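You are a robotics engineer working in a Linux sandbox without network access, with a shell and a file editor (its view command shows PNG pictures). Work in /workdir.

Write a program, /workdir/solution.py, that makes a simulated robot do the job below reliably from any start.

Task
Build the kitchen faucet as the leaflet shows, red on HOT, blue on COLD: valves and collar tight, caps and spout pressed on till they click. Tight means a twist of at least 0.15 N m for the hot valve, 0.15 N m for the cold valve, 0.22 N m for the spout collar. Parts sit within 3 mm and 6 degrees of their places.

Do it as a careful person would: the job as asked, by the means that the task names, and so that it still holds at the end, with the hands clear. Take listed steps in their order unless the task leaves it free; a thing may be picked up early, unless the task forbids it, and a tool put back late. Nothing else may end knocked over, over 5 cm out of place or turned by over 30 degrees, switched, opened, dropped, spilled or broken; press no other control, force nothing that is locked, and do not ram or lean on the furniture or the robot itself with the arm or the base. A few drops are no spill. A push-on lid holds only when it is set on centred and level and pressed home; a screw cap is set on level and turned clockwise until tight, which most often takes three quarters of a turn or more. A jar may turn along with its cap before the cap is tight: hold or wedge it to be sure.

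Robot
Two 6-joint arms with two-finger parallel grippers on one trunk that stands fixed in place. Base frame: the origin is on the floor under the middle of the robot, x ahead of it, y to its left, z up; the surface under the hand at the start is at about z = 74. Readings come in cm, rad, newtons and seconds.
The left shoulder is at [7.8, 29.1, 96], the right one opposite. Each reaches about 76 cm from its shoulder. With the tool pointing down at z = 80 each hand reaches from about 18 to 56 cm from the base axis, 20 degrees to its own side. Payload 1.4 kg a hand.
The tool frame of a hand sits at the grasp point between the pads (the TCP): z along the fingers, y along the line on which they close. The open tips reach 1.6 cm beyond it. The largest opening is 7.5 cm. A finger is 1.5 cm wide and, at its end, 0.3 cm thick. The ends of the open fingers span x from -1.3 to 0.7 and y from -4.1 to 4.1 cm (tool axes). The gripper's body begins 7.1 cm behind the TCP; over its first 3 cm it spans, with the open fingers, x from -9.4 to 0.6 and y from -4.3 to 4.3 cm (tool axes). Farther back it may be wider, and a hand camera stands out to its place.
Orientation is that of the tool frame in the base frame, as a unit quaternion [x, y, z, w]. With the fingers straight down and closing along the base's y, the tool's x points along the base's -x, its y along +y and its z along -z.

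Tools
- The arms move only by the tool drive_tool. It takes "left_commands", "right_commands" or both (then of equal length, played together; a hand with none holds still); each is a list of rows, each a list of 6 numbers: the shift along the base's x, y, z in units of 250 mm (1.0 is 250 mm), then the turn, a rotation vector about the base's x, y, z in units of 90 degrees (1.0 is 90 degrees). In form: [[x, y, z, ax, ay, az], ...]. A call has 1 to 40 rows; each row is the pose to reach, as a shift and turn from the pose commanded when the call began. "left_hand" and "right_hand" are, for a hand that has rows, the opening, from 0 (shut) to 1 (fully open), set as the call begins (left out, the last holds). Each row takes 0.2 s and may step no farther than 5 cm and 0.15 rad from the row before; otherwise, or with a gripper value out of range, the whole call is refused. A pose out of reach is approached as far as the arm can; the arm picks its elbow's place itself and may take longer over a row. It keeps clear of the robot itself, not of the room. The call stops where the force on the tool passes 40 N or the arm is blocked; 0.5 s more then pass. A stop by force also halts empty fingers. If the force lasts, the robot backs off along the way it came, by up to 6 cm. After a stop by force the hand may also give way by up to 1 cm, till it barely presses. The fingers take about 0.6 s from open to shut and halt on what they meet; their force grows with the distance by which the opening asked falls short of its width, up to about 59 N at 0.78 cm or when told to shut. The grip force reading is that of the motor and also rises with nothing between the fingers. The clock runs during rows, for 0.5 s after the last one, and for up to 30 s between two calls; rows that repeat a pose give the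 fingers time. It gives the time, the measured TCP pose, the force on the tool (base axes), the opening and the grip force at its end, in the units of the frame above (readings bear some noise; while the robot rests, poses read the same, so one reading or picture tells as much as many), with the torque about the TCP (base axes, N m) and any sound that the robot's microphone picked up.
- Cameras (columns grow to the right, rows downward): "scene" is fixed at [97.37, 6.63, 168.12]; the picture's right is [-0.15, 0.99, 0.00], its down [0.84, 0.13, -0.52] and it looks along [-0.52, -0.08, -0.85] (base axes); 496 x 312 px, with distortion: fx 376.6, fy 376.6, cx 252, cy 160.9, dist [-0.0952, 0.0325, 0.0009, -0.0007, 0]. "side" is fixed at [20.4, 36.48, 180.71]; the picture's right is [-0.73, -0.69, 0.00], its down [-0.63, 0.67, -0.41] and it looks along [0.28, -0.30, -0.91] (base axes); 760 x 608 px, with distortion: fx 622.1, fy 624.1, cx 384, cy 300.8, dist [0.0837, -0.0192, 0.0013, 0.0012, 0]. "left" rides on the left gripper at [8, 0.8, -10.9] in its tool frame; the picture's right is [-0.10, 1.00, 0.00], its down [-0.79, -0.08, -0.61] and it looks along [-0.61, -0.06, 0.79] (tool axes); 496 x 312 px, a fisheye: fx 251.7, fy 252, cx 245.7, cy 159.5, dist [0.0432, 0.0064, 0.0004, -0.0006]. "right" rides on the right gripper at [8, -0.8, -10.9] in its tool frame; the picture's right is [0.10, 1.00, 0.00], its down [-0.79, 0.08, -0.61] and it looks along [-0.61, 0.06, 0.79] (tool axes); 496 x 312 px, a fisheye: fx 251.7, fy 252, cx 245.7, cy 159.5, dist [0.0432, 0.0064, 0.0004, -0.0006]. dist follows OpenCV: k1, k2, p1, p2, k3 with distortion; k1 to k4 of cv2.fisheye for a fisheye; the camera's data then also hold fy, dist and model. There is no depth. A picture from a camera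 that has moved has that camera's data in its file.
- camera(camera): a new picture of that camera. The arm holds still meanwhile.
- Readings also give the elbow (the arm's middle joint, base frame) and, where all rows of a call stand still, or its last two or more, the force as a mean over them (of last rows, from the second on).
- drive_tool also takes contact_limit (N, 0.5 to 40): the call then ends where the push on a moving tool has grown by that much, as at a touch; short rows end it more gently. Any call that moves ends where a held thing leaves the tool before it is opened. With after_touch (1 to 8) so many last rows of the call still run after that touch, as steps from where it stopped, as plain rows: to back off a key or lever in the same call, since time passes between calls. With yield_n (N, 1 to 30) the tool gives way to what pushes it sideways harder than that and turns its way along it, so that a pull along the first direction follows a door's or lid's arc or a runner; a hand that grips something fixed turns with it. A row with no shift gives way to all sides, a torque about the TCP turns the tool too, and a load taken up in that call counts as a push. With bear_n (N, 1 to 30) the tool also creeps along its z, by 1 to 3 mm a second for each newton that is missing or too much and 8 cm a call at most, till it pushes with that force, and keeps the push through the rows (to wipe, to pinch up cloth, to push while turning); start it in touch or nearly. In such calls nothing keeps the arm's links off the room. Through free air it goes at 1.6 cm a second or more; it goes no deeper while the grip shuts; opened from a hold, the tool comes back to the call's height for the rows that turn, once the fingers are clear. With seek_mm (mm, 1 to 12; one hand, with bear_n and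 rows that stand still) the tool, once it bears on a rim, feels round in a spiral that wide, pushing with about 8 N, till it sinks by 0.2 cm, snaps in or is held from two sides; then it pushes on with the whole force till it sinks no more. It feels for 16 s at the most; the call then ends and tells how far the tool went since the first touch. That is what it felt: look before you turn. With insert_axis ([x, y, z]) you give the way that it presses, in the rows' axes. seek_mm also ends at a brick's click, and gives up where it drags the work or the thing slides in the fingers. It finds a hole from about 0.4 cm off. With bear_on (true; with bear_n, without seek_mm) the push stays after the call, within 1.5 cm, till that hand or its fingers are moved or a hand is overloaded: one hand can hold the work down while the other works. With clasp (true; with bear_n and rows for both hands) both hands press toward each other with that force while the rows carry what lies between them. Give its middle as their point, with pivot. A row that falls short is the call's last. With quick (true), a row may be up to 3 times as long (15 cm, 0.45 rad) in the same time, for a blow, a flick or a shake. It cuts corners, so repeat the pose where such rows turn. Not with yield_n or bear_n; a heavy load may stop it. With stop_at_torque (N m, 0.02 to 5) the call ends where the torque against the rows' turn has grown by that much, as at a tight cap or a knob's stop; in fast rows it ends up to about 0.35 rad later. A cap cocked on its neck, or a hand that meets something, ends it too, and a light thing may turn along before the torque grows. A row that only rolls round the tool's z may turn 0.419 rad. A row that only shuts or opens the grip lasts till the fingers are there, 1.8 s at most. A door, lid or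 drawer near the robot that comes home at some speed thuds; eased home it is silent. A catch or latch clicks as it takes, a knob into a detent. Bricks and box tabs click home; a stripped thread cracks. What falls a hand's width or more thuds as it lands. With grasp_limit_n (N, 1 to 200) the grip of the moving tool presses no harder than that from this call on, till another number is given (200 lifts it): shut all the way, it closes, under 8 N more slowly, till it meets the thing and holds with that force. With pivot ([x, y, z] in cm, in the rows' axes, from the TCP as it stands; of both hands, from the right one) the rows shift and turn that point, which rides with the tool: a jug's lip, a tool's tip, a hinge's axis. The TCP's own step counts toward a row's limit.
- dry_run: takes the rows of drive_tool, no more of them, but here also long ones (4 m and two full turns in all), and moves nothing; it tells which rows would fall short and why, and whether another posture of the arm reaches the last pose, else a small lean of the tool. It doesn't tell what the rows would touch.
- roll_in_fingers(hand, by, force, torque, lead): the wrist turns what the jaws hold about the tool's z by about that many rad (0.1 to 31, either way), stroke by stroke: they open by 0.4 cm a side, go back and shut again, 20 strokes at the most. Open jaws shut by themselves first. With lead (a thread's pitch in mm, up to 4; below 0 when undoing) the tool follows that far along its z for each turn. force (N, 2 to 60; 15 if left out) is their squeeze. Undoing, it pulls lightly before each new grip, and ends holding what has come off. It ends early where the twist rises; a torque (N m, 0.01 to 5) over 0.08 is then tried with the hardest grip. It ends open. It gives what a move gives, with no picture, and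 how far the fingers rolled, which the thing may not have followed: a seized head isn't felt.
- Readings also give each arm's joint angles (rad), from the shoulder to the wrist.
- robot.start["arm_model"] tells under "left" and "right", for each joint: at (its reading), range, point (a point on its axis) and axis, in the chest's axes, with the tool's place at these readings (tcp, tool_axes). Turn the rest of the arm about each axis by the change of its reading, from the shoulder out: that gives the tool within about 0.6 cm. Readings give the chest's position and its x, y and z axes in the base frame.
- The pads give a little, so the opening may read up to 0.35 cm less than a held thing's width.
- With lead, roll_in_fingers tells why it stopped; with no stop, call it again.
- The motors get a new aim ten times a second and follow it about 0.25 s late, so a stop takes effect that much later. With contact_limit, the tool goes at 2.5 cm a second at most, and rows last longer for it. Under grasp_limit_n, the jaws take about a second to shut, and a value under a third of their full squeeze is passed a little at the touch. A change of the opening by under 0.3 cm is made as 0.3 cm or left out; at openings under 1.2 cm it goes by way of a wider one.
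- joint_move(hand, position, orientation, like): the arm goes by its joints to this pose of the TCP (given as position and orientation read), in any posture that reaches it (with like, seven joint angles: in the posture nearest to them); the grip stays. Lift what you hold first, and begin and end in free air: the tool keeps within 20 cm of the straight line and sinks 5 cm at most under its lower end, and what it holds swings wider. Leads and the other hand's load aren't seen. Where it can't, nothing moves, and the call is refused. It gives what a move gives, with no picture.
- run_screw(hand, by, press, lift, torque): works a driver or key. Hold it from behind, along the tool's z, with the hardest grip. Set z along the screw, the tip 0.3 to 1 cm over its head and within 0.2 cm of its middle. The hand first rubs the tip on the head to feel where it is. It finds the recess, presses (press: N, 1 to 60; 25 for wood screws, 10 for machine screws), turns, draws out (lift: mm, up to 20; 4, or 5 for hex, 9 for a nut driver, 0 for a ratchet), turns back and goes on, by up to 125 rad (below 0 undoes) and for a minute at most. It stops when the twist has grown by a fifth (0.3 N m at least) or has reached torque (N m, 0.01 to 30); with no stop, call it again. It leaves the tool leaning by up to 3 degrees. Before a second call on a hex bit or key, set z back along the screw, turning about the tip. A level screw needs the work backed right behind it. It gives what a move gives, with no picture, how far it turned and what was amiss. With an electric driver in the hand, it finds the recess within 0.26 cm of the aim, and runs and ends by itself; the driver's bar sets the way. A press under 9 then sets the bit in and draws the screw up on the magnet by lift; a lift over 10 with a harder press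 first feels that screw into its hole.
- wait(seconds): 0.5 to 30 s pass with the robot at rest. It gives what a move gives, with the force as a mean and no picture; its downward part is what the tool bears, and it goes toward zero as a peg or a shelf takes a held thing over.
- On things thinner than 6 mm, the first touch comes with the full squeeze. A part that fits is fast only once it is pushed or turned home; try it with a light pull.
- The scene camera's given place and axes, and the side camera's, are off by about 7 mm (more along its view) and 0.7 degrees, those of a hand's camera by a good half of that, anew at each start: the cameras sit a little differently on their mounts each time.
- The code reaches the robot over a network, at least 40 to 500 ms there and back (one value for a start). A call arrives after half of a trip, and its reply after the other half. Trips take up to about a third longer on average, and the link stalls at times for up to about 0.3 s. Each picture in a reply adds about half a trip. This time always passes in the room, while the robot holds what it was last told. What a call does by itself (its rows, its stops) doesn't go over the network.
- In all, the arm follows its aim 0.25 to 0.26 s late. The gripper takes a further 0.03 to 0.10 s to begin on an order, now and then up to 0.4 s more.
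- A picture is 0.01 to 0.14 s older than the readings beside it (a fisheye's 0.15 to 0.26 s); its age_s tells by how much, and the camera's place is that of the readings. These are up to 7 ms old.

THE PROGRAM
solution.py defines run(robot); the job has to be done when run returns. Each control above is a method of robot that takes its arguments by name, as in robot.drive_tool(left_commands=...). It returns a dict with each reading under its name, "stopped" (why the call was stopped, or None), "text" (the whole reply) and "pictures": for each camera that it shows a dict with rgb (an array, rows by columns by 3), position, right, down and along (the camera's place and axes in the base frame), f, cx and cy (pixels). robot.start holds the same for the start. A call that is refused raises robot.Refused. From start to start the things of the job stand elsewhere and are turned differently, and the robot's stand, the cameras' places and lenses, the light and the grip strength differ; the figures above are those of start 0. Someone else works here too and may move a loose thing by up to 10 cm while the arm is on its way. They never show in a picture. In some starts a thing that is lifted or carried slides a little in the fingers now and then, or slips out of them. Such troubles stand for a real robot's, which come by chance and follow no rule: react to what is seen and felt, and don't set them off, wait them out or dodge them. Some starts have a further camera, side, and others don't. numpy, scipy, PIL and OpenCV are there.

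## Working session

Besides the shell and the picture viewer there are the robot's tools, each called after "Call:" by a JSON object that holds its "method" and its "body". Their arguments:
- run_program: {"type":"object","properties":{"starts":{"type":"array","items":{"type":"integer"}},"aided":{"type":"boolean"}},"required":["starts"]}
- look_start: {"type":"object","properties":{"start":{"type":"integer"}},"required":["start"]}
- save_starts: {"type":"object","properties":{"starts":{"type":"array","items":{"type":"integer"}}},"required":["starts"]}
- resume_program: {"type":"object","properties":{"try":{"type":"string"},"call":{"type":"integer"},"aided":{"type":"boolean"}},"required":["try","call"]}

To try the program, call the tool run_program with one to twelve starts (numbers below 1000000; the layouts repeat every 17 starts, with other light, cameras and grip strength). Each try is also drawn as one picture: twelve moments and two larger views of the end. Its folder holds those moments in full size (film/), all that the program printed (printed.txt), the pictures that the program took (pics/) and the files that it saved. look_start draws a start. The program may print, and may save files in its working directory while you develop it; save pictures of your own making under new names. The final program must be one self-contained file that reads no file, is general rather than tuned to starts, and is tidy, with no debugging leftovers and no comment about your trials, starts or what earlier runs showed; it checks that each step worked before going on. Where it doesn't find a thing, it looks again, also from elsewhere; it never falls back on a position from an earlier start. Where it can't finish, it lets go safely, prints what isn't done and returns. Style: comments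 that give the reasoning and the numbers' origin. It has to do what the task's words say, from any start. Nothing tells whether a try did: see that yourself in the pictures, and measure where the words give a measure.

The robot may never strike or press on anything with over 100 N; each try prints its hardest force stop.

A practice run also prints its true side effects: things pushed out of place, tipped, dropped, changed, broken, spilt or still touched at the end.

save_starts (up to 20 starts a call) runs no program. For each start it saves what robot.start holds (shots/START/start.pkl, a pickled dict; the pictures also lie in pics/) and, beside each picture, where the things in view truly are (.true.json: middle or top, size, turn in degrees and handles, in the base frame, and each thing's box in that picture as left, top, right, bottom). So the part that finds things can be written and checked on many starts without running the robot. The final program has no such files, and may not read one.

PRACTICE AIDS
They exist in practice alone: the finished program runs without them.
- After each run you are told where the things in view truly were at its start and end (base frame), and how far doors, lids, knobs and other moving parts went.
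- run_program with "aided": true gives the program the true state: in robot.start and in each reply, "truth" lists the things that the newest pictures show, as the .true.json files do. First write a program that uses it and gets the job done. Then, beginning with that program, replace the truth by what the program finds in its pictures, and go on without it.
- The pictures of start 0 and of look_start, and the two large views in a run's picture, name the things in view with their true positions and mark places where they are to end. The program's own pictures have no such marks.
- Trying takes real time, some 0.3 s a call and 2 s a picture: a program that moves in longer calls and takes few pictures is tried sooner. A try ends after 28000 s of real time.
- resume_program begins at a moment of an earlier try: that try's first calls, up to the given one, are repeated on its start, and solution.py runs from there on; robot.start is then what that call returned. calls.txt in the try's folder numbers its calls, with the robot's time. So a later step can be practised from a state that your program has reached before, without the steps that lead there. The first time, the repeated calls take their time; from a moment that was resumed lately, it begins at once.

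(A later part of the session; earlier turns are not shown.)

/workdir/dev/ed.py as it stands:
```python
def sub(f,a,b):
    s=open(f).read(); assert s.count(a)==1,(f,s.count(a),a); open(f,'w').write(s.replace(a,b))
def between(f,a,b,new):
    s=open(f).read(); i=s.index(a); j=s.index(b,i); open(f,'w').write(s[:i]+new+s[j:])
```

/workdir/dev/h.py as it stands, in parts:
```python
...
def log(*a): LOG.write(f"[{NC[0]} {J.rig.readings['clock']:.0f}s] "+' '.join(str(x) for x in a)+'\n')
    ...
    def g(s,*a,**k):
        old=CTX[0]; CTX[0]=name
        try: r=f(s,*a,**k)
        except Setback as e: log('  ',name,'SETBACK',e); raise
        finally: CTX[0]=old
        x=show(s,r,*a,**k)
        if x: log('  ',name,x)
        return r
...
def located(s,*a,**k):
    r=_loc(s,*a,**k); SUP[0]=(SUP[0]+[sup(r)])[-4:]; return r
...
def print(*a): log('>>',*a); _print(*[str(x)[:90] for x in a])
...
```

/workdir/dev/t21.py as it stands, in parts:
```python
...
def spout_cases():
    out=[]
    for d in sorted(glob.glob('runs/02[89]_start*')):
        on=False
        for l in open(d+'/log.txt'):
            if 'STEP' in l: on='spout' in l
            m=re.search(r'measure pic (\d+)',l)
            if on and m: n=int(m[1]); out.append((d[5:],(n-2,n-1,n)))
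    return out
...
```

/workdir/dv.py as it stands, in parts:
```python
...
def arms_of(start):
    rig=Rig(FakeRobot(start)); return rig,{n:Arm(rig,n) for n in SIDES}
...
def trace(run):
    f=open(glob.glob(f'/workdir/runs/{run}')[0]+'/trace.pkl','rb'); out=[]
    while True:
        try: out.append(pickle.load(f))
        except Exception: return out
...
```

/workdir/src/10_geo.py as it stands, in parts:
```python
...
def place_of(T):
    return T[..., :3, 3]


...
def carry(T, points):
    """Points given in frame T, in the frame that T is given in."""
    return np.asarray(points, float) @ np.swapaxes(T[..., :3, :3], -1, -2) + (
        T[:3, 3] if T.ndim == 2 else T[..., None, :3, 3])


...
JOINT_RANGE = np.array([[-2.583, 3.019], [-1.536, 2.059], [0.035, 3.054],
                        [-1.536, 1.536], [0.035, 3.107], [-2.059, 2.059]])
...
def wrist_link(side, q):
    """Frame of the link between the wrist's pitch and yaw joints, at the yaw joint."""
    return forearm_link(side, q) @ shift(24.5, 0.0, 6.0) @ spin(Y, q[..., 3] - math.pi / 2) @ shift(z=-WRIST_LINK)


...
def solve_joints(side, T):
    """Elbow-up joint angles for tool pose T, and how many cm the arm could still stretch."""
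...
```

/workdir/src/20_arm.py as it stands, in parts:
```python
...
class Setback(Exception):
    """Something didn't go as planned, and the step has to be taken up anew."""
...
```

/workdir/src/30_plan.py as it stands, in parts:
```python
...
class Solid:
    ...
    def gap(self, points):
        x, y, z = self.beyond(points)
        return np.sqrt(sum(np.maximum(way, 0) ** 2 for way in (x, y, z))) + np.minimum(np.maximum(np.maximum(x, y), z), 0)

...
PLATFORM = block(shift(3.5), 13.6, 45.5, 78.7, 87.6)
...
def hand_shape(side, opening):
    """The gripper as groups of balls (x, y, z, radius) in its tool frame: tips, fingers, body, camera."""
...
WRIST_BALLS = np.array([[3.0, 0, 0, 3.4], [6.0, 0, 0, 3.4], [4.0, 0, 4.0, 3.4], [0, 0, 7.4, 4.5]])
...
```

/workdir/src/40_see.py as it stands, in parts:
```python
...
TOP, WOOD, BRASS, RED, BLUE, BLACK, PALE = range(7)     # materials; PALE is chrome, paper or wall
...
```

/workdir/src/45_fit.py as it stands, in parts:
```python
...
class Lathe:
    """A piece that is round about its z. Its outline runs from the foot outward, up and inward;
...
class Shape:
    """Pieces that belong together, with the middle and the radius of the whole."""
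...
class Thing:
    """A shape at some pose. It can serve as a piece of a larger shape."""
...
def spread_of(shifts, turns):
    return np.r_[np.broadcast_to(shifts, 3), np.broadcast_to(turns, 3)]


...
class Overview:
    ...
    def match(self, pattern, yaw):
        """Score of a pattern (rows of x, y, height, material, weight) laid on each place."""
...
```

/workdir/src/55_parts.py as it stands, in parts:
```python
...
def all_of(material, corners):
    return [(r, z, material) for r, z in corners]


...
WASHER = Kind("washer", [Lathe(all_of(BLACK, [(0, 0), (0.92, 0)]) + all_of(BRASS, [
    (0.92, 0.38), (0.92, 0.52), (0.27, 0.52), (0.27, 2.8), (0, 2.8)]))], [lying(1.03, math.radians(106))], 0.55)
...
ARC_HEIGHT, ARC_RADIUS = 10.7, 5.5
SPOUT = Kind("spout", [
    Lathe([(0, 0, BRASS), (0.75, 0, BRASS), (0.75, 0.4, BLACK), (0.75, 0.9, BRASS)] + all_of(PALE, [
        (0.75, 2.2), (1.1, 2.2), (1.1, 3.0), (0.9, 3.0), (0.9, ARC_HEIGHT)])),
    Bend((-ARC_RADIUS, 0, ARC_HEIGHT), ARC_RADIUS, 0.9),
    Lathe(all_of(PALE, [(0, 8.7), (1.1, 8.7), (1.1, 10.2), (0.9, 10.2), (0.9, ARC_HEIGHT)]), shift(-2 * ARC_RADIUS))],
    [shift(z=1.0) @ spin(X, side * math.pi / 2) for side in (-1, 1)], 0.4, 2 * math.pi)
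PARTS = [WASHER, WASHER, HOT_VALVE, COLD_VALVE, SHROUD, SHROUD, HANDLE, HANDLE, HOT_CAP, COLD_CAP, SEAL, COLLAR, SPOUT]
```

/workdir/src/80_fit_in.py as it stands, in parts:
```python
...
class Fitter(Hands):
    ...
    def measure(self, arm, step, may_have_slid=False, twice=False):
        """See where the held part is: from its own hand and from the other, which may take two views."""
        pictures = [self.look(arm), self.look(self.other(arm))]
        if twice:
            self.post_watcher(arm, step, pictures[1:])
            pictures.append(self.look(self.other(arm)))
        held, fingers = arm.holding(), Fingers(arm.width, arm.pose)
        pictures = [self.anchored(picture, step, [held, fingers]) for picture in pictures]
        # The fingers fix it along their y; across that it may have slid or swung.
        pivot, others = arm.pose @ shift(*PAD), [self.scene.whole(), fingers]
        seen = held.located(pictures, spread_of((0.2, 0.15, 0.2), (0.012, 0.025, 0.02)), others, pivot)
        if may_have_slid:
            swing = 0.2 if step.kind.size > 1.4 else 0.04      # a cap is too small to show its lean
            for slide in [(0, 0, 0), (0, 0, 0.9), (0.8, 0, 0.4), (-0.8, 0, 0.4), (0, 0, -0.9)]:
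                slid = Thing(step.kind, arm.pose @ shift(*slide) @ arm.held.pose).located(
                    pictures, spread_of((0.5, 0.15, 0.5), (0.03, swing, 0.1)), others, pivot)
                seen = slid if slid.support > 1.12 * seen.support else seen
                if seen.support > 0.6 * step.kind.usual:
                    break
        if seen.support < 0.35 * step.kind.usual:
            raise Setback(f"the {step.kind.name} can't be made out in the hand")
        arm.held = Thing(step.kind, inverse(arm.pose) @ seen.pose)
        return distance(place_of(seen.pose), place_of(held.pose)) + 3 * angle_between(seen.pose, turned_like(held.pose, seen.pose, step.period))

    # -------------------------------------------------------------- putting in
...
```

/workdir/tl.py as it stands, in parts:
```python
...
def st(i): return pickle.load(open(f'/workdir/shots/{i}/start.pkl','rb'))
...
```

```bash
cd /workdir && python3 - <<'E'
exec(open('dev/ed.py').read())
sub('src/55_parts.py','''    Lathe([(0, 0, BRASS), (0.75, 0, BRASS), (0.75, 0.4, BLACK), (0.75, 0.9, BRASS)] + all_of(PALE, [
        (0.75, 2.2), (1.1, 2.2), (1.1, 3.0), (0.9, 3.0), (0.9, ARC_HEIGHT)])),''','''    Lathe([(0, 0, BRASS), (0.75, 0, BRASS), (0.75, 0.5, BLACK), (0.75, 0.8, BRASS)] + all_of(PALE, [
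        (0.75, 2.2), (1.1, 2.2), (1.1, 3.25), (0.9, 3.25), (0.9, ARC_HEIGHT)])),''')
sub('src/55_parts.py','''PARTS = [WASHER''','''SPIGOT = Shape(SPOUT.pieces[:1], (0, 0, 1.5), 1.5)      # the spout's straight piece, as a thing round its foot
PARTS = [WASHER''')
sub('src/80_fit_in.py','''            raise Setback(f"the {step.kind.name} can't be made out in the hand")
''','''            raise Setback(f"the {step.kind.name} can't be made out in the hand")
        if step.kind is SPOUT:      # its own hand only sees the arc, which says little about the foot
            seen = Thing(SPIGOT, seen.pose).located(pictures[1:], spread_of(0.4, 0.02), others)
''')
E
sed -n 130,223p src/65_grips.py; cat src/60_scene.py
```

```text
        tools = pose @ self.handling.spins[:, None] @ (grip.tools if on_ground else grip.offer @ grip.tools)
        pads = carry(tools, [PAD])[..., 0, :]
        askew = np.reshape(askews, (-1, 1, 1))
        tools = shift(*np.moveaxis(pads, -1, 0)) @ spin(Z, askew) @ shift(*np.moveaxis(-pads, -1, 0)) @ tools
        costs = 3 * askew ** 2 + 4 * tools[..., 2, 1] ** 2
        able = wanted & (tools[..., 2, 2] < -0.35) & (np.abs(tools[..., 2, 1]) < 0.6)
        able[able] = arm.room(tools[able]) > 0.04
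        some = tools[able]
        if on_ground:       # the fingertips stay 2 mm over it, so the pads may have to go higher on the part
            tips = carry(some, hand_shape(arm.side, grip.opening)[0][:, :3])
            rise = np.maximum((self.scene.ground(tips) + 0.2 - tips[..., 2]).max(-1, initial=0), 0)
            tools[able] = some = raised(some, rise)
            costs[able] += np.where(rise < 1.0, 3 * rise ** 2, np.inf)
        way = np.array([some, backed(some, 2.5), backed(some, 5.0), raised(some, lift)])
        costs[able] += np.array([1, 0.5, 0.3, 0.3]) @ strain(arm, way, grip.opening, self.solids[arm])
        costs[able] += 0.15 * solve_joints(arm.side, some)[0][:, 5] ** 2      # other things alike, the wrist stays straight
        for bad in self.shunned:
            costs[able] += 3 * np.exp(-(angle_between(bad, some) / 0.4) ** 2 - ((place_of(some) - place_of(bad)) ** 2).sum(1) / 9)
        if len(askews) > 1:
            able &= costs < 12
            local = inverse(tools[able]) @ pose
            able[able] = ~np.any([Fingers(grip.opening - 0.4, shift(z=-back)).contains(carry(local, self.handling.points)).any(-1)
                                  for back in (0, 1.5, 3)], axis=0)
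        costs = np.where(able, costs, np.inf).reshape(-1, len(TILTS))
        best = costs.argmin(0), np.arange(len(TILTS))
        return costs[best], tools.reshape(-1, len(TILTS), 4, 4)[best]

    def builds(self, goal, lift):
        """For each arm, grip and tilt, the move's end that puts the part in at the goal."""
        ends = {}
        for arm, grip in self.ways:
            costs, tools = self.reaches(arm, grip, goal, ~self.handling.barred[grip] & grip.builds, lift=lift, on_ground=False)
            # With the fingers nearly upright the push goes straight through the grip. Leaning
            # backward, the hand sees the part end-on and stands in the other one's view.
            costs = costs + 2 * (TILTS - 0.15) ** 2 + 8 * np.minimum(TILTS, 0) ** 2
            ends[arm, grip] = [Move(cost, put=tool) for cost, tool in zip(costs, tools)]
        return ends

    def best(self, pose, ends, askews=(0.0,)):
        """The cheapest move that begins with the part at this pose and has one of these ends."""
        moves = [Move()]
        for arm, grip in self.ways:
            onward = np.array([end.cost for end in ends[arm, grip]])
            costs, tools = self.reaches(arm, grip, pose, np.isfinite(onward), askews)
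            k = np.argmin(costs + onward)
            end = ends[arm, grip][k]
            moves.append(Move(costs[k] + onward[k] + grip.cost, arm, grip, tools[k], end.put, end.rest))
        return min(moves, key=lambda move: move.cost)

    def widened(self, ends, rests, keep=True):
        """The ends that leave the part at one of the rests for a further move, and the given ones if kept."""
        wider = {way: [move if keep else Move() for move in moves] for way, moves in ends.items()}
        for rest in rests:
            onward = self.best(rest, ends).cost + self.RESTAGING
            most = int((self.handling.lean if upright(rest) else 3 * TILT_STEP) / TILT_STEP + 0.1)
            for arm, grip in self.ways if onward < 20 else []:
                free = ~self.handling.barred[grip]
                costs, tools = self.reaches(arm, grip, rest, free)
                # Held at a neighbouring tilt, the part is let go leaning and drops into its rest.
                for k, lean in itertools.product(np.flatnonzero(costs < 20), range(-most, most + 1)):
                    held, cost = (k + lean) % len(TILTS), onward + costs[k] + 0.4 * lean ** 2
                    if free[held] and cost < wider[arm, grip][held].cost:
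                        wider[arm, grip][held] = Move(cost, put=tools[k], rest=rest)
        return wider

    def plan(self, pose, goal, lift, spots, for_later=False):
        """The first move of the best way to the goal; for later, that one has to end on the table."""
        askews = (0.0,) if upright(pose) else np.radians([0, 15, -15, 30, -30])
        standing = [shift(*spot) for spot in spots if self.kind is not SPOUT]
        lying = [shift(*spot) @ spin(Z, yaw) @ rest for spot in spots[:4] for yaw in np.arange(8) * math.pi / 4
                 for rest in self.kind.rests if not upright(rest)]
        ends = self.builds(goal, lift)
        if for_later:
            return self.best(pose, self.widened(ends, standing, keep=False), askews)
        for rests, good_enough in (([], 2.5), (standing, 7.0), (lying, np.inf)):
            ends = self.widened(ends, rests)
            move = self.best(pose, ends, askews)
            if move.cost < good_enough:
                break
        return move


def free_spots(scene, solids, count=9):
    """Places on the table, well apart, that have room round them and are handy for an arm or both."""
    places = carry(scene.faucet.pose, [(x, y, TABLE) for x in np.arange(-22, 20, 1.5) for y in np.arange(-42, 43, 1.5)])
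    room = np.min([solid.gap(places + 1.0 * UP) for solid in solids], axis=0)
    spans = np.linalg.norm(places[:, None, :2] - [arm_base(side)[:2] for side in SIDES.values()], axis=-1)
    worth = np.minimum(room, 8) - 0.15 * np.abs(spans.min(1) - 34) - 0.1 * np.maximum(spans.max(1) - 45, 0).clip(0, 15)
    worth[(room < 4) | (places[:, 0] < 22)] = -np.inf
    spots = []
    while len(spots) < count and worth.max() > -np.inf:
        spots.append(places[worth.argmax()])
        worth[np.linalg.norm(places - spots[-1], axis=1) < 7] = -np.inf
    return spots


# ------------------------------------------------------------------ the scene

# The faucet is screwed to the table, so the table's edges, the walls at its left and back and
# the counter at its right, with the groceries on that, are measured from it.
TABLE_TOP = block(shift(7.0), 34.5, 48.5, 70.0, TABLE)
SURROUNDINGS = [block(shift(y=69.5), 80, 20, 0, 200), block(shift(63.0), 20, 80, 0, 200),
                block(shift(y=-69.5), 80, 20, 0, 92), block(shift(y=-77.0), 80, 20, 0, 112)]
FAUCET_STEPS = [block(np.eye(4), 5, 15, TABLE, BLOCK_TOP), DECK]
FAUCET_PIPES = [drum(pipe.pose, pipe.corners[1, 0], DECK_TOP, pipe.corners[:, 1].max()) for pipe in PIPES]
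FAUCET_BRACKETS = block(np.eye(4), 1.3, 17.6, TABLE, 75.0)
BOARD_TOP = 75.0
SOCKET = shift(6.4, -3.0)
SPOUT_BOARD = [block(np.eye(4), 10, 7.5, TABLE, BOARD_TOP), drum(SOCKET, 1.5, BOARD_TOP, 77.2),
               block(shift(-5.8, 4.3), 2.3, 1.5, BOARD_TOP, 75.6)]
VALVE_BOARD = [block(np.eye(4), 4, 7, TABLE, BOARD_TOP)] + [drum(shift(y=y), 0.3, BOARD_TOP, 76.4) for y in (-3.5, 3.5)]
# The leaflet is an A3 sheet that leans back from its lower edge.
LEAFLET_LEAN = math.radians(27)
LEAFLET = Solid(shift(z=TABLE) @ spin(Y, LEAFLET_LEAN) @ shift(4.0, 0, 14.85), (4.0, 21.0, 14.85))
UNDER_LEAFLET = block(shift(15.0), 15, 21, 0, 1)
LEAFLET_PATTERN = np.concatenate(
    [patch(0, 20.5, TABLE + up, TOP, -0.25, at=(up * math.tan(LEAFLET_LEAN) + 0.3, 0)) for up in (0.5, 2.0, 4.0, 8.0)]
    + [patch(0.75, 20.5, TABLE, TOP, 0.7, at=(-1.25, 0))]
    + [patch(0.5, 0.75, TABLE + 0.5, TOP, 0.15, at=(0.5, y)) for y in (-22.25, 22.25)])
HALF_TURN = np.radians(np.arange(-90, 90, 3))


def over(solids, places, margin=0.0):
    """Which places (x, y) lie over or under one of the solids, or within margin of that."""
    points = np.concatenate([places[..., :2], 0 * places[..., :1]], -1)
    result = np.zeros(places.shape[:-1], bool)
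    for solid in solids:
        result |= Solid(solid.pose, (*solid.half[:2], 1000), solid.is_round).gap(points) < margin
    return result


def board_pattern(board):
    half_x, half_y = board[0].half[:2]
    return np.r_[patch(half_x - 0.25, half_y - 0.25, BOARD_TOP, WOOD, 1.0),
                 patch(half_x + 1.5, half_y + 1.5, BOARD_TOP, WOOD, -0.8, hole=(half_x + 0.4, half_y + 0.4))]


def facing_side(fit, radius, heights):
    """Pixels of the side that a round part turns to the fit's camera, a row for each height."""
    facing = heading(carry(inverse(fit.pose), place_of(fit.picture.pose))) + np.linspace(-0.9, 0.9, 21)
    side = np.stack(np.broadcast_arrays(radius * np.cos(facing), radius * np.sin(facing), np.c_[heights]), -1)
    return fit.picture.project(carry(fit.pose, side))


def band_colour(valve):
    """How red (above 0) or blue (below 0) the pictures of its fits show a valve's band."""
    shares = [sample(fit.picture.materials, facing_side(fit, 0.97, [2.85, 3.05, 3.25])).reshape(-1, PALE + 1) for fit in valve.fits]
    better_half = np.sort(shares, 1)[:, 32:].mean((0, 1))
    return better_half[RED] - better_half[BLUE]


def evidence(part):
    """What speaks for a fitted part against the same part end over end: the edges that were
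    found, less half of those that are usual. A collar also has to be rough at its knurled foot,
    and is less likely to have landed on its head."""
    total = sum(fit.count * (fit.support - part.shape.usual / 2) for fit in part.fits)
    for fit in part.fits if part.shape is COLLAR else []:
        light = np.log(sample(fit.picture.smooth, facing_side(fit, 1.65, np.arange(0.3, 4.55, 0.1))).mean(-1) + 20)
        rough = np.abs(light[2:] - light[:-2]) + 0.005
        total += 12 * (math.log(rough[:16].mean() / rough[-16:].mean()) - (part.pose[2, 2] < -0.8))
    return total


class Scene:
    """Where the faucet, the boards, the leaflet and the parts are."""

    def __init__(self, faucet_pose):
        self.faucet, self.hot_is_left = Thing(FAUCET, faucet_pose), True
        self.spout_board = self.valve_board = self.leaflet = None
        self.loose, self.built = [], []
        self.lost = []       # parts that have gone from where they were last known to be
        self.phantoms = []   # parts that a closer look didn't bear out

    def find_hot_side(self, pictures):
        """A red band round its foot marks the HOT seat, a blue one the COLD."""
        band = np.array([(1.65 * math.cos(angle), 1.65 * math.sin(angle), z)
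                         for angle in np.arange(0, 6.2, 0.3) for z in (78.5, 78.7, 78.9)])
        redness = 0
        for picture, side in itertools.product(pictures, (1, -1)):
            shares = sample(picture.materials, picture.project(carry(self.faucet.pose @ shift(y=side * SEAT_Y), band))).sum(0)
            redness += side * (shares[RED] - shares[BLUE])
        self.hot_is_left = redness >= 0

    def front(self):
        """The faucet's frame, turned so that HOT is toward y and the spout toward -x."""
        return self.faucet.pose @ spin(Z, 0.0 if self.hot_is_left else math.pi)

    def whole(self):
        """The faucet with the parts that are built in."""
        parts = [Thing(part.shape, inverse(self.faucet.pose) @ part.pose) for part in self.built]
        return Thing(Shape(FAUCET.pieces + parts, FAUCET.middle, FAUCET.size), self.faucet.pose)

    def missing(self):
        """The kinds of the parts that are neither built in nor known to be somewhere."""
        return list((Counter(PARTS) - Counter(part.shape for part in self.loose + self.built)).elements())

    def rested(self, part):
        """The part tilted into its nearest rest, unless it leans on something."""
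        axis = part.pose[:3, 2]
        lean = min((math.acos(rest[2, 2]) - math.acos(np.clip(axis[2], -1, 1)) for rest in part.shape.rests), key=abs)
        if abs(lean) < 0.15 and part.shape is not SPOUT and np.ptp(self.ground(carry(part.pose, part.shape.body))) == 0:
            part.pose = frame(part.middle, lean * unit(np.cross(UP, axis))) @ shift(*-part.middle) @ part.pose
        return part

    def on_faucet(self, solids):
        return placed(self.faucet.pose, solids)

    def fixtures(self):
        return (self.on_faucet(FAUCET_STEPS + FAUCET_PIPES + [FAUCET_BRACKETS] + SURROUNDINGS) + placed(self.leaflet, [LEAFLET])
                + placed(self.spout_board, SPOUT_BOARD) + placed(self.valve_board, VALVE_BOARD))

    def hiding(self):
        """The larger things that a part may be hidden behind."""
        return (self.on_faucet(FAUCET_STEPS + FAUCET_PIPES) + placed(self.leaflet, [LEAFLET])
                + placed(self.spout_board, SPOUT_BOARD[1:2]) + [PLATFORM] + self.built)

    def trust(self, eye, points):
        """Hidden points tell nothing; those seen against anything but the table or a board, little."""
        ground = eye + (points - eye) * ((eye[2] - TABLE) / (eye[2] - points[:, 2:]))
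        calm = over(self.on_faucet([TABLE_TOP]), ground, -0.5) & ~hidden(eye, ground, self.hiding())
        trust = np.ones(len(points))
        trust[~calm] = 0.15 * ~hidden(eye, points[~calm], self.hiding())
        return trust

    def ground(self, places):
        """The height of what a part would rest on at these places."""
        height = np.full(places.shape[:-1], TABLE)
        for solid in (placed(self.spout_board, SPOUT_BOARD[:1]) + placed(self.valve_board, VALVE_BOARD[:1])
                      + self.on_faucet(FAUCET_STEPS)):
            height[over([solid], places)] = solid.pose[2, 3] + solid.half[2]
        return height

    def table_span(self):
        return carry(self.faucet.pose, [(-29, -50, 0), (32, 50, 0)])[:, :2]

    def free_table(self, pictures):
        """An overview of the table, and which of its places a board or the leaflet may be at."""
        steps = self.on_faucet(FAUCET_STEPS)
        view = Overview(pictures, *self.table_span(), trust=lambda eye, points: ~hidden(eye, points, steps))
        return view, over(self.on_faucet([TABLE_TOP]), view.grid, -3) & ~over(steps, view.grid, 3)

    def find_spout_board(self, view, free):
        board = view.best(board_pattern(SPOUT_BOARD), HALF_TURN, free, 0.55)
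        self.spout_board = self.spout_board if board is None else board

    def find_fixtures(self, pictures):
        """Find the boards and the leaflet. Their patterns score about 0.85 where they are."""
        view, free = self.free_table(pictures)
        self.find_spout_board(view, free)
        free &= ~over(placed(self.spout_board, SPOUT_BOARD), view.grid, 3)
        self.valve_board = view.best(board_pattern(VALVE_BOARD), HALF_TURN, free, 0.5)
        free &= over(self.on_faucet([block(shift(26.0), 20, 50, 0, 1)]), view.grid)
        self.leaflet = view.best(LEAFLET_PATTERN, HALF_TURN / 2, free, 0.6)

    def guesses(self, pictures, kinds, span, most):
        """Parts at rest in the places whose colours suit each kind best."""
        view = Overview(pictures, *span, ground=self.ground, trust=self.trust)
        anywhere = (over(self.on_faucet([TABLE_TOP]), view.grid, 0.5) & ~over(self.on_faucet(FAUCET_PIPES), view.grid, 0.5)
                    ) * np.where(over(self.on_faucet([DECK, FAUCET_BRACKETS]), view.grid, 1.0), 0.5, 1.0)
        guesses = []
        for kind in dict.fromkeys(kinds):
            # The leaflet's edge looks like chrome, but no part's middle comes that close to it.
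            odds = anywhere * ~over(placed(self.leaflet, [UNDER_LEAFLET]), view.grid, 0.4 * np.ptp(kind.body[:, 1]))
            for rest, pattern in kind.patterns:
                yaws = kind.yaws(rest)
                scores = np.array([view.match(pattern, yaw) for yaw in yaws]) * odds
                best = scores.max(0)
                peaks = np.argwhere((best == ndimage.maximum_filter(best, 17)) & (best > 0.08))
                for i, j in sorted(peaks.tolist(), key=lambda peak: -best[tuple(peak)])[:most]:
                    place = shift(*view.grid[i, j], view.ground[i, j]) @ spin(Z, yaws[scores[:, i, j].argmax()])
                    guesses.append(Thing(kind, place @ rest))
        if SPOUT in kinds and self.spout_board is not None:     # its chrome hardly shows, but its socket is known
            guesses += [Thing(SPOUT, self.spout_board @ spin(Z, yaw) @ raised(SOCKET, BOARD_TOP)) for yaw in (0, math.pi)]
        return guesses

    def examined(self, guess, pictures):
        """The guess as the three pictures that show it best make it out, with a rating of about
        1 if it is right and under 0.6 if it is wrong."""
        kind, hiding = guess.shape, self.hiding()
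        points = carry(guess.pose, kind.body[::len(kind.body) // 40])
        worth = [(sample(p.free, p.project(points)) * ~hidden(place_of(p.pose), points, hiding)).mean() ** 2
                 / distance(place_of(p.pose), guess.middle) for p in pictures]
        pictures = [pictures[k] for k in np.argsort(worth)[::-1][:3] if worth[k] > 0.4 * max(worth)]
        shifts, turns = (0.6, 0.6, 0.15), (0.03, 0.03, 0.15)
        ends = [end.located(pictures, spread_of(shifts, turns), hiding) for end in [guess, guess.flipped()][:1 + kind.reversible]
                if pictures and end.fit(pictures[0], shifts, turns, hiding).support > 0.45 * kind.usual]
        if not ends:
            return guess
        part = max(ends, key=evidence)
        if np.ptp(self.ground(points)) > 0 and part.support > 0.3 * kind.usual:      # it may lean on a step
            leaning = part.located(pictures, spread_of(0.4, 0.2), hiding)
            part = leaning if leaning.support > 1.05 * part.support else part
        part.rating = part.support / kind.usual
        if kind in (HOT_VALVE, COLD_VALVE) and part.fits:
            part.rating *= ramp(band_colour(part) * (1 if kind is HOT_VALVE else -1), -0.05, 0.08)
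        part.rating *= 0.8 ** sum(other.shape is kind and distance(other.middle, part.middle) < 2.5 for other in self.phantoms)
        return self.rested(part)

    def find_parts(self, pictures, span, least=0.55):
        """Add the best rated parts of the missing kinds to the loose ones, no two in one place."""
        parts = [self.examined(guess, pictures) for guess in self.guesses(pictures, self.missing(), span, 6)]
        for part in sorted(parts, key=lambda part: -part.rating):
            if part.rating > least and part.shape in self.missing() and not any(overlap(part, other) for other in self.built):
                rivals = [other for other in self.loose if overlap(part, other)]
                if all(other.shape is not part.shape and other.rating < part.rating for other in rivals):
                    self.loose = [other for other in self.loose if other not in rivals] + [part]
        self.lost = [part for part in self.lost if part.shape in self.missing()]


def overlap(one, two):
    """Whether two parts would fill the same room."""
    return any(b.contains(carry(a.pose, a.shape.body[::7])).mean() > 0.08 for a, b in ((one, two), (two, one))) \
        or distance(one.middle, two.middle) < 1.2
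```

```bash
cd /workdir && ./lg 029 46 835 870 230; ./lg 029 46 1050 1070 230; python3 - <<'E'
from dv import *
T={t['n']:t for t in trace('029_start46')}
for n in (853,854,855,856,857,858,1059,1060,1061,1062):
    if n in T:
        t=T[n]; print(n,t['ctx'],t['arm'],t['rows'],'a0',place_of(t['a0']),'aim',place_of(t['aim']),'true',place_of(t['true']),'z',t['true'][:3,2],'q',np.array(t['q']),'f',t['f'],t['w'],t['k'])
print(JOINT_RANGE)
E
```

```text
[845 1229s] check pic 136 True rating 0.80 0.56/84 0.41/55 off [ 0.05 -0.06 -0.02] err [ 0.05 -0.06 -0.02] tilt 0/0 true [53.5, 5.0, 78.6] yaw -169.0
[845 1229s] STEP collar
[845 1229s] next_move collar right grip 0 cost 2.6 tilt 45>37 from [ 63.97 -14.96 75.65] rest (([ 34.9 , -12.13, 74. ]), )
[854 1246s] inspect pic 138 1.11 0.43/222 0.43/172 moved [-0.28 0.02 0.17] err [-0.16 0.07 0.12] tilt 90/90 true [65.0, -13.9, 75.7] yaw -117.0
[854 1246s] next_move collar right grip 0 cost 2.6 tilt 45>37 from [ 63.69 -14.94 75.82] rest (([ 34.9 , -12.13, 74. ]), )
[855 1253s] ! stopped in row 19 (right hand): the force on the tool passed its limit at 40 N (the readings are from after the stop)
[856 1254s] ! stopped in row 2 (right hand): the force on the tool passed its limit at 40 N (the readings are from after the stop)
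[856 1254s] take SETBACK stopped in row 19 (right hand): the force on the tool passed its limit at 40 N (the readings are from after the stop)
[856 1254s] >> Setback: stopped in row 19 (right hand): the force on the tool passed its limit at 40 N (the readings are from after the stop)
[856 1254s] STEP collar
[856 1254s] next_move collar right grip 0 cost 3.3 tilt 27>68 from [ 63.69 -14.94 75.82] rest None
[862 1263s] inspect pic 140 0.80 0.13/221 0.49/213 moved [ 0.26 0.09 -0.01] err [0.09 0.16 0.11] tilt 90/90 true [65.0, -13.9, 75.7] yaw -117.0
[862 1263s] next_move collar right grip 0 cost 3.6 tilt 27>68 from [ 63.95 -14.85 75.81] rest None
[869 1277s] take pic 141 0.12/222 0.49/212 0.53/192 width 3.28 force 50.5 hold [3.05 0. 2.06]
[1052 1537s] inspect pic 155 1.06 0.48/198 0.39/210 moved [ 0.52 0.05 -0.09] err [ 0.01 -0.06 -0.15] tilt 1/1 true [49.7, -31.4, 83.5] yaw -86.0
[1052 1537s] next_move spout right grip 0 cost 1.0 tilt 46>45 from [ 48.27 -32.32 83.35] rest None
[1060 1552s] take pic 156 0.48/198 0.39/206 0.49/128 width 1.74 force 51.1 hold [ 9.27 0.01 12.99]
[1061 1560s] ! None right hand out of reach, approached as far as the arm can: row 34 (row 34: the arm can't take that pose from this posture; short by 1.3 cm and 0.0 rad)
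[1062 1560s] insert SETBACK a pose was out of reach
[1062 1560s] >> Setback: a pose was out of reach
855 take right 24 a0 [59.39 -9.31 88.8 ] aim [ 63.15 -18.29  80.63] true [ 60.85 -19.44  91.93] z [ 0.23  0.64 -0.74] q [ 0.06  1.12  0.    0.41  1.19  0.87 -0.89] f [1.7, 0.5, 0.1] 5.25 {'opening': 5.3}
856 take right 2 a0 [ 62.03 -18.52  92.8 ] aim [ 61.46 -18.55  94.56] true [ 59.01 -19.5   91.62] z [ 0.17  0.63 -0.75] q [ 0.06  1.13  0.    0.4   1.28  0.87 -0.89] f [2.3, 0.4, 1.1] 5.25 {}
857 inspect right 6 a0 [ 60.22 -18.59  92.36] aim [ 62.57 -14.05  85.91] true [ 61.49 -15.26  84.9 ] z [ 0.36  0.43 -0.82] q [ 0.2   0.99  0.    0.92  0.67  1.18 -0.57] f [3.7, 0.5, 0.6] 7.46 {'opening': 7.5}
1059 take right 6 a0 [ 51.95 -31.66  91.5 ] aim [ 51.95 -31.66  91.5 ] true [ 51.   -32.23  90.5 ] z [ 0.72  0.03 -0.69] q [-0.07  0.24  0.    2.04 -0.01  1.46 -0.07] f [-0.6, -0.1, -0.2] 1.74 {'opening': 0.0}
1060 take right 4 a0 [ 51.95 -31.66  91.5 ] aim [ 51.94 -31.65  95.5 ] true [ 50.73 -32.25  93.92] z [ 0.71  0.03 -0.7 ] q [-0.07  0.19  0.    1.94  0.15  1.46 -0.07] f [-0.5, 0.4, -2.9] 1.74 {}
1061 insert right 38 a0 [ 51.94 -31.65  95.5 ] aim [ 50.28   5.89 102.63] true [ 51.35   0.85 103.86] z [ 0.68 -0.03 -0.73] q [0.71 0.96 0.   0.25 1.26 2.02 0.56] f [-0.1, 1.2, -2.3] 1.74 {}
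1062 insert right 2 a0 [ 51.95   2.58 104.7 ] aim [ 51.22   1.96 105.98] true [ 50.99   0.66 105.59] z [ 0.7  -0.02 -0.72] q [0.71 0.91 0.   0.28 1.25 2.03 0.57] f [-0.7, -0.5, -2.8] 1.74 {}
[[-2.58  3.02]
 [-1.54  2.06]
 [ 0.04  3.05]
 [-1.54  1.54]
 [ 0.04  3.11]
 [-2.06  2.06]]
```

```bash
cd /workdir && python3 - <<'E'
from dv import *
import re
Q=[];
for d in sorted(glob.glob('runs/02[789]_start*')):
    T={t['n']:t for t in trace(d[5:])}
    for t in T.values(): Q.append((t['q'][3],t['q'][5],np.linalg.norm(t['f']),t['rows'],t['ctx'] in('inspect','search','')))
    for l in open(d+'/log.txt'):
        m=re.match(r'\[(\d+) .*! (.*)',l)
        if m and ('limit' in l or 'reach' in l or 'blocked' in l) and int(m[1]) in T:
            t=T[int(m[1])]; print(d[5:],m[1],t['ctx'],t['arm'],place_of(t['true']).round(0),np.array(t['q'])[[0,1,3,4,5,6]],np.round(t['f']),re.sub(r'.*\(row \d+: ','',m[2])[:60] if 'reach' in l else 'LIMIT' if 'limit' in l else 'BLOCKED')
Q=np.array(Q)
for a,b in ((0,.4),(.4,.5),(.5,.6),(.6,.7),(.7,.8),(.8,1),(1,1.5),(1.5,3)):
    m=(Q[:,0]>=a)&(Q[:,0]<b)&(Q[:,4]>0); print(a,b,m.sum(),np.percentile(Q[m,2],[50,90,100]) if m.any() else '')
E
grep -n "def solve_joints" -A32 src/10_geo.py
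```

```text
027_start2 387 insert left [ 20. -13.  92.] [1.53 0.51 1.61 0.71 2.57 1.21] [ 0.  2. -0.] the arm would meet the other arm; short by 0.7 cm and 0.0 ra
027_start2 392 insert right [ 39. -14.  89.] [ 0.81  0.58  1.7   1.11  2.18 -1.24] [ 0.  1. -1.] the arm would meet the other arm; short by 0.6 cm and 0.087 
027_start2 393 lay_aside left [ 15.  -1. 101.] [1.67 0.07 1.81 1.19 2.58 1.47] [ 0. -1.  0.] the arm would meet the robot's body; short by 1.3 cm and 0.0
027_start2 394 lay_aside left [ 15.  -1. 102.] [1.67 0.06 1.78 1.24 2.58 1.48] [ 0. -1.  0.] the arm would meet the robot's body; short by 1.0 cm and 0.0
027_start2 395 lay_aside left [ 15.  -1. 102.] [1.67 0.06 1.78 1.24 2.58 1.48] [ 1. -1. -1.] the arm would meet the robot's body; short by 2.5 cm and 0.0
027_start2 1152 measure left [ 19. -10.  99.] [1.55 0.36 1.58 0.94 2.59 1.27] [-0.  1. -0.] the arm would meet the other arm; short by 1.2 cm and 0.0 ra
027_start2 1153 measure left [ 19. -10.  99.] [1.55 0.36 1.58 0.94 2.59 1.27] [-0.  1. -0.] the arm would meet the other arm; short by 1.0 cm and 0.0 ra
027_start2 1156 insert right [ 39. -15.  88.] [ 0.62  0.81  1.25  1.4   1.84 -0.72] [-0.  1. -1.] the arm would meet the other arm; short by 0.5 cm and 0.07 r
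027_start2 1192 insert right [ 39. -15.  87.] [ 0.66  0.91  1.14  1.52  1.92 -0.68] [3. 4. 1.] joint 4 at its end (1 is at the shoulder); short by 0.5 cm a
027_start2 1233 insert right [ 39. -14.  87.] [ 0.65  0.93  1.11  1.54  1.91 -0.69] [2. 5. 7.] joint 4 at its end (1 is at the shoulder); short by 0.6 cm a
027_start2 1319 insert right [ 39. -15.  88.] [ 0.66  0.88  1.16  1.53  1.91 -0.72] [1. 1. 0.] joint 4 at its end (1 is at the shoulder); short by 1.0 cm a
027_start3 228 take left [22. 29. 80.] [ 0.59  0.21  2.57  0.56  1.89 -0.89] [-0.  1.  0.] the arm would meet the robot's body; short by 0.4 cm and 0.0
027_start3 784 search right [ 57. -38.  95.] [-0.2   1.09  0.27  1.48  1.65  0.74] [-0. -1.  0.] joint 4 at its end (1 is at the shoulder); short by 1.2 cm a
027_start3 1063 search left [23.  8. 93.] [ 0.97  0.61  1.42  1.53  1.64 -0.1 ] [ 0. -0. -1.] joint 4 at its end (1 is at the shoulder); short by 1.1 cm a
027_start4 1609 measure right [23. 14. 97.] [1.42 0.52 1.4  0.85 2.58 1.12] [ 0. -2.  0.] the arm would meet the other arm; short by 2.0 cm and 0.0 ra
027_start4 1610 measure right [24. 14. 97.] [1.42 0.52 1.39 0.85 2.58 1.11] [ 0.  0. -0.] the arm would meet the other arm; short by 0.6 cm and 0.0 ra
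027_start4 1865 measure right [24. 14. 97.] [1.42 0.53 1.41 0.82 2.58 1.11] [-0. -2. -1.] the arm would meet the other arm; short by 1.1 cm and 0.0 ra
027_start4 1866 measure right [24. 14. 97.] [1.42 0.53 1.4  0.83 2.58 1.11] [ 0. -2. -1.] the arm would meet the other arm; short by 0.9 cm and 0.0 ra
027_start4 1869 insert left [41. 17. 89.] [0.39 0.63 1.35 1.1  1.57 0.04] [-1.  1. -1.] the arm would meet the other arm; short by 0.6 cm and 0.017 
027_start4 2447 measure right [24. 14. 97.] [1.42 0.52 1.42 0.81 2.58 1.09] [-0. -3.  0.] the arm would meet the other arm; short by 1.1 cm and 0.0 ra
027_start4 2448 measure right [24. 14. 97.] [1.42 0.53 1.41 0.82 2.58 1.09] [ 0. -2. -1.] the arm would meet the other arm; short by 0.9 cm and 0.0 ra
027_start4 2499 measure right [24. 14. 97.] [1.42 0.53 1.39 0.87 2.58 1.12] [ 1. -1.  0.] the arm would meet the other arm; short by 2.1 cm and 0.0 ra
027_start4 2500 measure right [24. 14. 97.] [1.42 0.53 1.39 0.86 2.58 1.11] [-0.  2. -1.] the arm would meet the other arm; short by 0.9 cm and 0.0 ra
027_start5 1651 insert right [50. -5. 97.] [ 0.69  0.29  1.94 -0.24  2.21  0.43] [-16.  -3.  13.] LIMIT
028_start21 935 set_down left [35. 31. 76.] [-0.41  0.47  2.57 -0.28  0.61 -1.19] [ 1. -3. 22.] LIMIT
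028_start21 943 set_down left [35. 31. 76.] [-0.39  0.47  2.61 -0.35  0.63 -1.12] [-4.  2. 24.] LIMIT
028_start31 844 take left [23.  1. 82.] [ 1.12  0.55  1.78  0.74  1.6  -0.21] [ 1. -1.  0.] the arm would meet the robot's body; short by 2.0 cm and 0.0
029_start42 695 take right [ 22. -12.  82.] [ 0.93  0.26  2.25  0.64  1.54 -0.58] [-1.  0. -0.] the arm would meet the robot's body; short by 1.9 cm and 0.0
029_start42 703 take right [ 22. -12.  82.] [ 0.92  0.25  2.26  0.63  1.55 -0.59] [0. 0. 0.] the arm would meet the robot's body; short by 1.7 cm and 0.0
029_start42 1748 search right [ 61. -35. 100.] [ 0.01  1.05  0.27  1.49  1.69 -1.79] [-1. -0.  0.] joint 4 at its end (1 is at the shoulder); short by 1.1 cm a
029_start46 855 take right [ 61. -19.  92.] [ 0.06  1.12  0.41  1.19  0.87 -0.89] [2. 0. 0.] LIMIT
029_start46 856 take right [ 59. -20.  92.] [ 0.06  1.13  0.4   1.28  0.87 -0.89] [2. 0. 1.] LIMIT
029_start46 1061 insert right [ 51.   1. 104.] [0.71 0.96 0.25 1.26 2.02 0.56] [-0.  1. -2.] the arm can't take that pose from this posture; short by 1.3
0 0.4 5 [0.81 1.18 1.25]
0.4 0.5 3 [2.63 3.07 3.18]
0.5 0.6 4 [2.33 3.75 4.03]
0.6 0.7 26 [3.35 4.45 5.8 ]
0.7 0.8 57 [2.91 3.95 4.71]
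0.8 1 870 [2.14 3.46 7.29]
1 1.5 1793 [1.75 3.08 9.57]
1.5 3 2274 [ 1.26  2.09 23.82]
153:def solve_joints(side, T):
154-    """Elbow-up joint angles for tool pose T, and how many cm the arm could still stretch."""
155-    wrist = place_of(T) - T[..., :3, :3] @ WRIST_TO_TCP - arm_base(side)
156-    azimuth = np.arctan2(wrist[..., 1], wrist[..., 0])
157-    hand = spin(Z, -azimuth) @ T @ DOWN
158-    yaw = -np.arcsin(np.clip(hand[..., 1, 2], -1, 1))
159-    pitch = np.arctan2(hand[..., 0, 2], hand[..., 2, 2])
160-    rest = spin(X, -yaw) @ spin(Y, -pitch) @ hand
161-    roll = np.arctan2(rest[..., 1, 0], rest[..., 0, 0])
162-    out = np.hypot(wrist[..., 0], wrist[..., 1]) - 2.0 + WRIST_LINK * np.sin(pitch)
163-    up = wrist[..., 2] + WRIST_LINK * np.cos(pitch)
164-    span = np.hypot(out, up)
165-    bend = np.arccos(np.clip((span ** 2 - UPPER_ARM ** 2 - FOREARM ** 2) / (2 * UPPER_ARM * FOREARM), -1, 1))
166-    shoulder = np.arctan2(out, up) - np.arctan2(FOREARM * np.sin(bend), UPPER_ARM + FOREARM * np.cos(bend))
167-    elbow = bend + FOREARM_BEND
168-    q = np.stack([-side * azimuth, shoulder, elbow, pitch - shoulder - elbow + math.pi,
169-                  side * yaw + math.pi / 2, side * roll], -1)
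170-    return q, UPPER_ARM + FOREARM - span
```

```bash
cd /workdir && python3 - <<'E'
from dv import *
for run,n in (('027_start3',228),('028_start31',844),('029_start42',695),('029_start42',703)):
    T={t['n']:t for t in trace(run)}; t=T[n]
    rig,A=arms_of(st(int(run.split('start')[1])%17)); a=A[t['arm']]
    for nm,P in (('stop',t['read']),('aim',t['aim'])):
        q=solve_joints(a.side,P)[0]
        gs=[(PLATFORM.gap(carry(P,b[:,:3]))-b[:,3]) for b in hand_shape(a.side,t['w'])]
        k=np.argmin([g.min() for g in gs]); b=hand_shape(a.side,t['w'])[k][gs[k].argmin()]
        print(run,n,nm,place_of(P),'z',P[:3,2],'x',P[:3,0],np.array([g.min() for g in gs]),'wrist',(PLATFORM.gap(carry(wrist_link(a.side,q),WRIST_BALLS[:,:3]))-WRIST_BALLS[:,3]).min().round(2),'at',carry(P,b[:3]),t['w'])
# closest approaches that were not refused
R=[]
for d in sorted(glob.glob('runs/02[789]_start*')):
    rig,A=arms_of(st(int(d.split('start')[1])%17))
    for t in trace(d[5:]):
        P=t['read']
        if P[0,3]<30 and t['ok']:
            a=A[t['arm']]; gs=np.array([(PLATFORM.gap(carry(P,b[:,:3]))-b[:,3]).min() for b in hand_shape(a.side,t['w'])])
            R.append((gs.min(),d[5:],t['n'],gs,place_of(P),P[:3,0]))
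R.sort(key=lambda r:r[0]); seen=set()
for r in R:
    if (r[1],r[2]//30) not in seen and len(seen)<8: seen.add((r[1],r[2]//30)); print(*r[1:])
E
./lg 029 42 655 712 200
```

```text
027_start3 228 stop [22.77 28.92 79.84] z [ 0.01  0.37 -0.93] x [-0.05  0.93  0.37] [4.01 3.81 2.78 1.19 2.82 6.21] wrist 6.38 at [19.59 25.16 87.23] 2.76
027_start3 228 aim [22.68 29.03 79.6 ] z [ 0.02  0.38 -0.93] x [-0.02  0.93  0.38] [3.97 3.75 2.69 1.01 2.45 5.91] wrist 5.86 at [19.41 25.31 86.97] 2.76
028_start31 844 stop [22.35 -0.8  81.65] z [ 0.05 -0.04 -1.  ] x [-0.23  0.97 -0.05] [3.62 3.39 2.26 1.11 4.75 4.65] wrist 9.53 at [18.21 -0.78 87.64] 2.67
028_start31 844 aim [21.36  1.63 79.77] z [ 0.03 -0.01 -1.  ] x [-0.24  0.97 -0.02] [ 2.65  2.39  1.32 -0.11  2.92  2.91] wrist 7.43 at [18.22  0.43 87.99] 2.67
029_start42 695 stop [ 22.12 -11.71  81.23] z [-0.03  0.02 -1.  ] x [-0.06 -1.   -0.02] [3.02 2.87 1.98 1.08 4.32 5.99] wrist 9.41 at [ 18.18 -12.23  86.64] 3.29
029_start42 695 aim [ 21.83 -12.13  79.47] z [-0.02  0.01 -1.  ] x [-0.06 -1.   -0.01] [2.85 2.59 1.68 0.58 2.99 4.68] wrist 7.74 at [ 18.96 -11.47  87.85] 3.29
029_start42 703 stop [ 22.2  -12.09  81.21] z [-0.02  0.01 -1.  ] x [-0.06 -1.   -0.01] [3.12 2.96 2.04 1.12 4.28 6.05] wrist 9.35 at [ 18.22 -12.61  86.59] 3.29
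029_start42 703 aim [ 21.84 -12.25  79.47] z [-0.02  0.01 -1.  ] x [-0.05 -1.   -0.01] [2.86 2.6  1.69 0.58 2.98 4.73] wrist 7.74 at [ 18.97 -11.6   87.85] 3.29
027_start2 895 [ 4.78  3.8   0.5  -0.51  2.97  4.37] [22.74 -3.54 75.73] [-0.05  1.   -0.  ]
027_start2 900 [ 4.85  3.89  0.7  -0.3   3.19  4.56] [22.97 -3.91 75.75] [-0.06  1.   -0.01]
028_start31 846 [ 2.08  1.86  0.79 -0.22  6.14  3.51] [22.83 -1.   81.77] [-0.52  0.85 -0.09]
027_start2 1530 [ 3.53  3.3   2.19  1.07  5.28 -0.04] [ 23.36 -31.37  79.98] [-0.5  -0.62 -0.6 ]
027_start4 655 [ 4.71  3.9   2.24  2.61  7.57 -0.02] [19.99 17.92 75.28] [-0.93  0.19  0.33]
029_start41 538 [3.32 2.45 0.8  0.   4.4  0.96] [22.15 10.03 77.32] [-0.45 -0.89  0.01]
027_start7 511 [3.34 2.48 0.9  0.09 4.49 1.01] [22.25 10.1  77.4 ] [-0.46 -0.89  0.01]
027_start7 508 [1.72 1.58 0.79 0.14 6.41 5.47] [22.14 10.08 82.55] [-0.46 -0.89  0.02]
[661 1072s] inspect pic 117 1.24 0.53/232 0.41/180 moved [ 0.03 -0.18 0.14] err [-0.02 -0.35 0.28] tilt 0/0 true [21.3, -9.8, 74.8] yaw -75.0
[661 1072s] next_move handle left grip 0 cost 2.9 tilt 22>23 from [ 20.98 -10.04 75.08] rest None
[668 1082s] approach FAILED [ 0.58 -0.06 0.52]
[669 1084s] take SETBACK the fingers met something on their way to the handle
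[669 1084s] >> Setback: the fingers met something on their way to the handle
[669 1084s] STEP hot handle
[669 1084s] next_move handle left grip 0 cost 5.9 tilt 22>23 from [ 20.98 -10.04 75.08] rest None
[676 1100s] inspect pic 120 1.19 0.51/239 0.39/179 moved [ 0.01 -0.03 0.1 ] err [-0.01 -0.37 0.38] tilt 0/0 true [21.3, -9.8, 74.8] yaw -75.0
[676 1100s] next_move handle left grip 0 cost 5.7 tilt 22>23 from [ 20.99 -10.06 75.18] rest None
[686 1114s] approach FAILED [ 0.24 -0.13 0.51]
[687 1115s] take SETBACK the fingers met something on their way to the handle
[687 1115s] >> Setback: the fingers met something on their way to the handle
[687 1115s] STEP hot handle
[687 1115s] next_move handle right grip 1 cost 8.6 tilt 0>0 from [ 20.99 -10.06 75.18] rest (([ 28.27, -17.33, 74. ]), )
[694 1131s] inspect pic 123 1.18 0.51/225 0.36/147 moved [ 0.06 0.44 -0.35] err [0.05 0.07 0.03] tilt 0/0 true [21.3, -9.8, 74.8] yaw -75.0
[694 1131s] next_move handle right grip 1 cost 6.4 tilt 0>0 from [21.05 -9.62 74.83] rest (([ 28.27, -17.33, 74. ]), )
[695 1137s] ! None right hand out of reach, approached as far as the arm can: row 11 (row 11: the arm would meet the robot's body; short by 1.9 cm and 0.0 rad)
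[696 1138s] take SETBACK a pose was out of reach
[696 1138s] >> Setback: a pose was out of reach
[696 1138s] STEP hot handle
[696 1138s] next_move handle right grip 1 cost 9.4 tilt 0>0 from [21.05 -9.62 74.83] rest (([ 28.27, -17.33, 74. ]), )
[702 1147s] inspect pic 125 1.18 0.50/231 0.39/150 moved [-0. -0.12 0.06] err [ 0.05 -0.05 0.09] tilt 0/0 true [21.3, -9.8, 74.8] yaw -75.0
[702 1147s] next_move handle right grip 1 cost 9.3 tilt 0>0 from [21.05 -9.74 74.89] rest (([ 28.27, -17.33, 74. ]), )
[703 1152s] ! None right hand out of reach, approached as far as the arm can: row 10 (row 10: the arm would meet the robot's body; short by 1.7 cm and 0.0 rad)
[704 1153s] take SETBACK a pose was out of reach
[704 1153s] >> Setback: a pose was out of reach
[704 1153s] STEP hot handle
[704 1153s] next_move handle left grip 0 cost 9.5 tilt 23>23 from [21.05 -9.74 74.89] rest None
[711 1172s] inspect pic 127 1.15 0.48/240 0.38/178 moved [ 0.03 -0.35 0.11] err [ 0.08 -0.4 0.2 ] tilt 0/0 true [21.3, -9.8, 74.8] yaw -75.0
[711 1172s] next_move handle left grip 0 cost 8.9 tilt 23>23 from [ 21.08 -10.09 75. ] rest None
```

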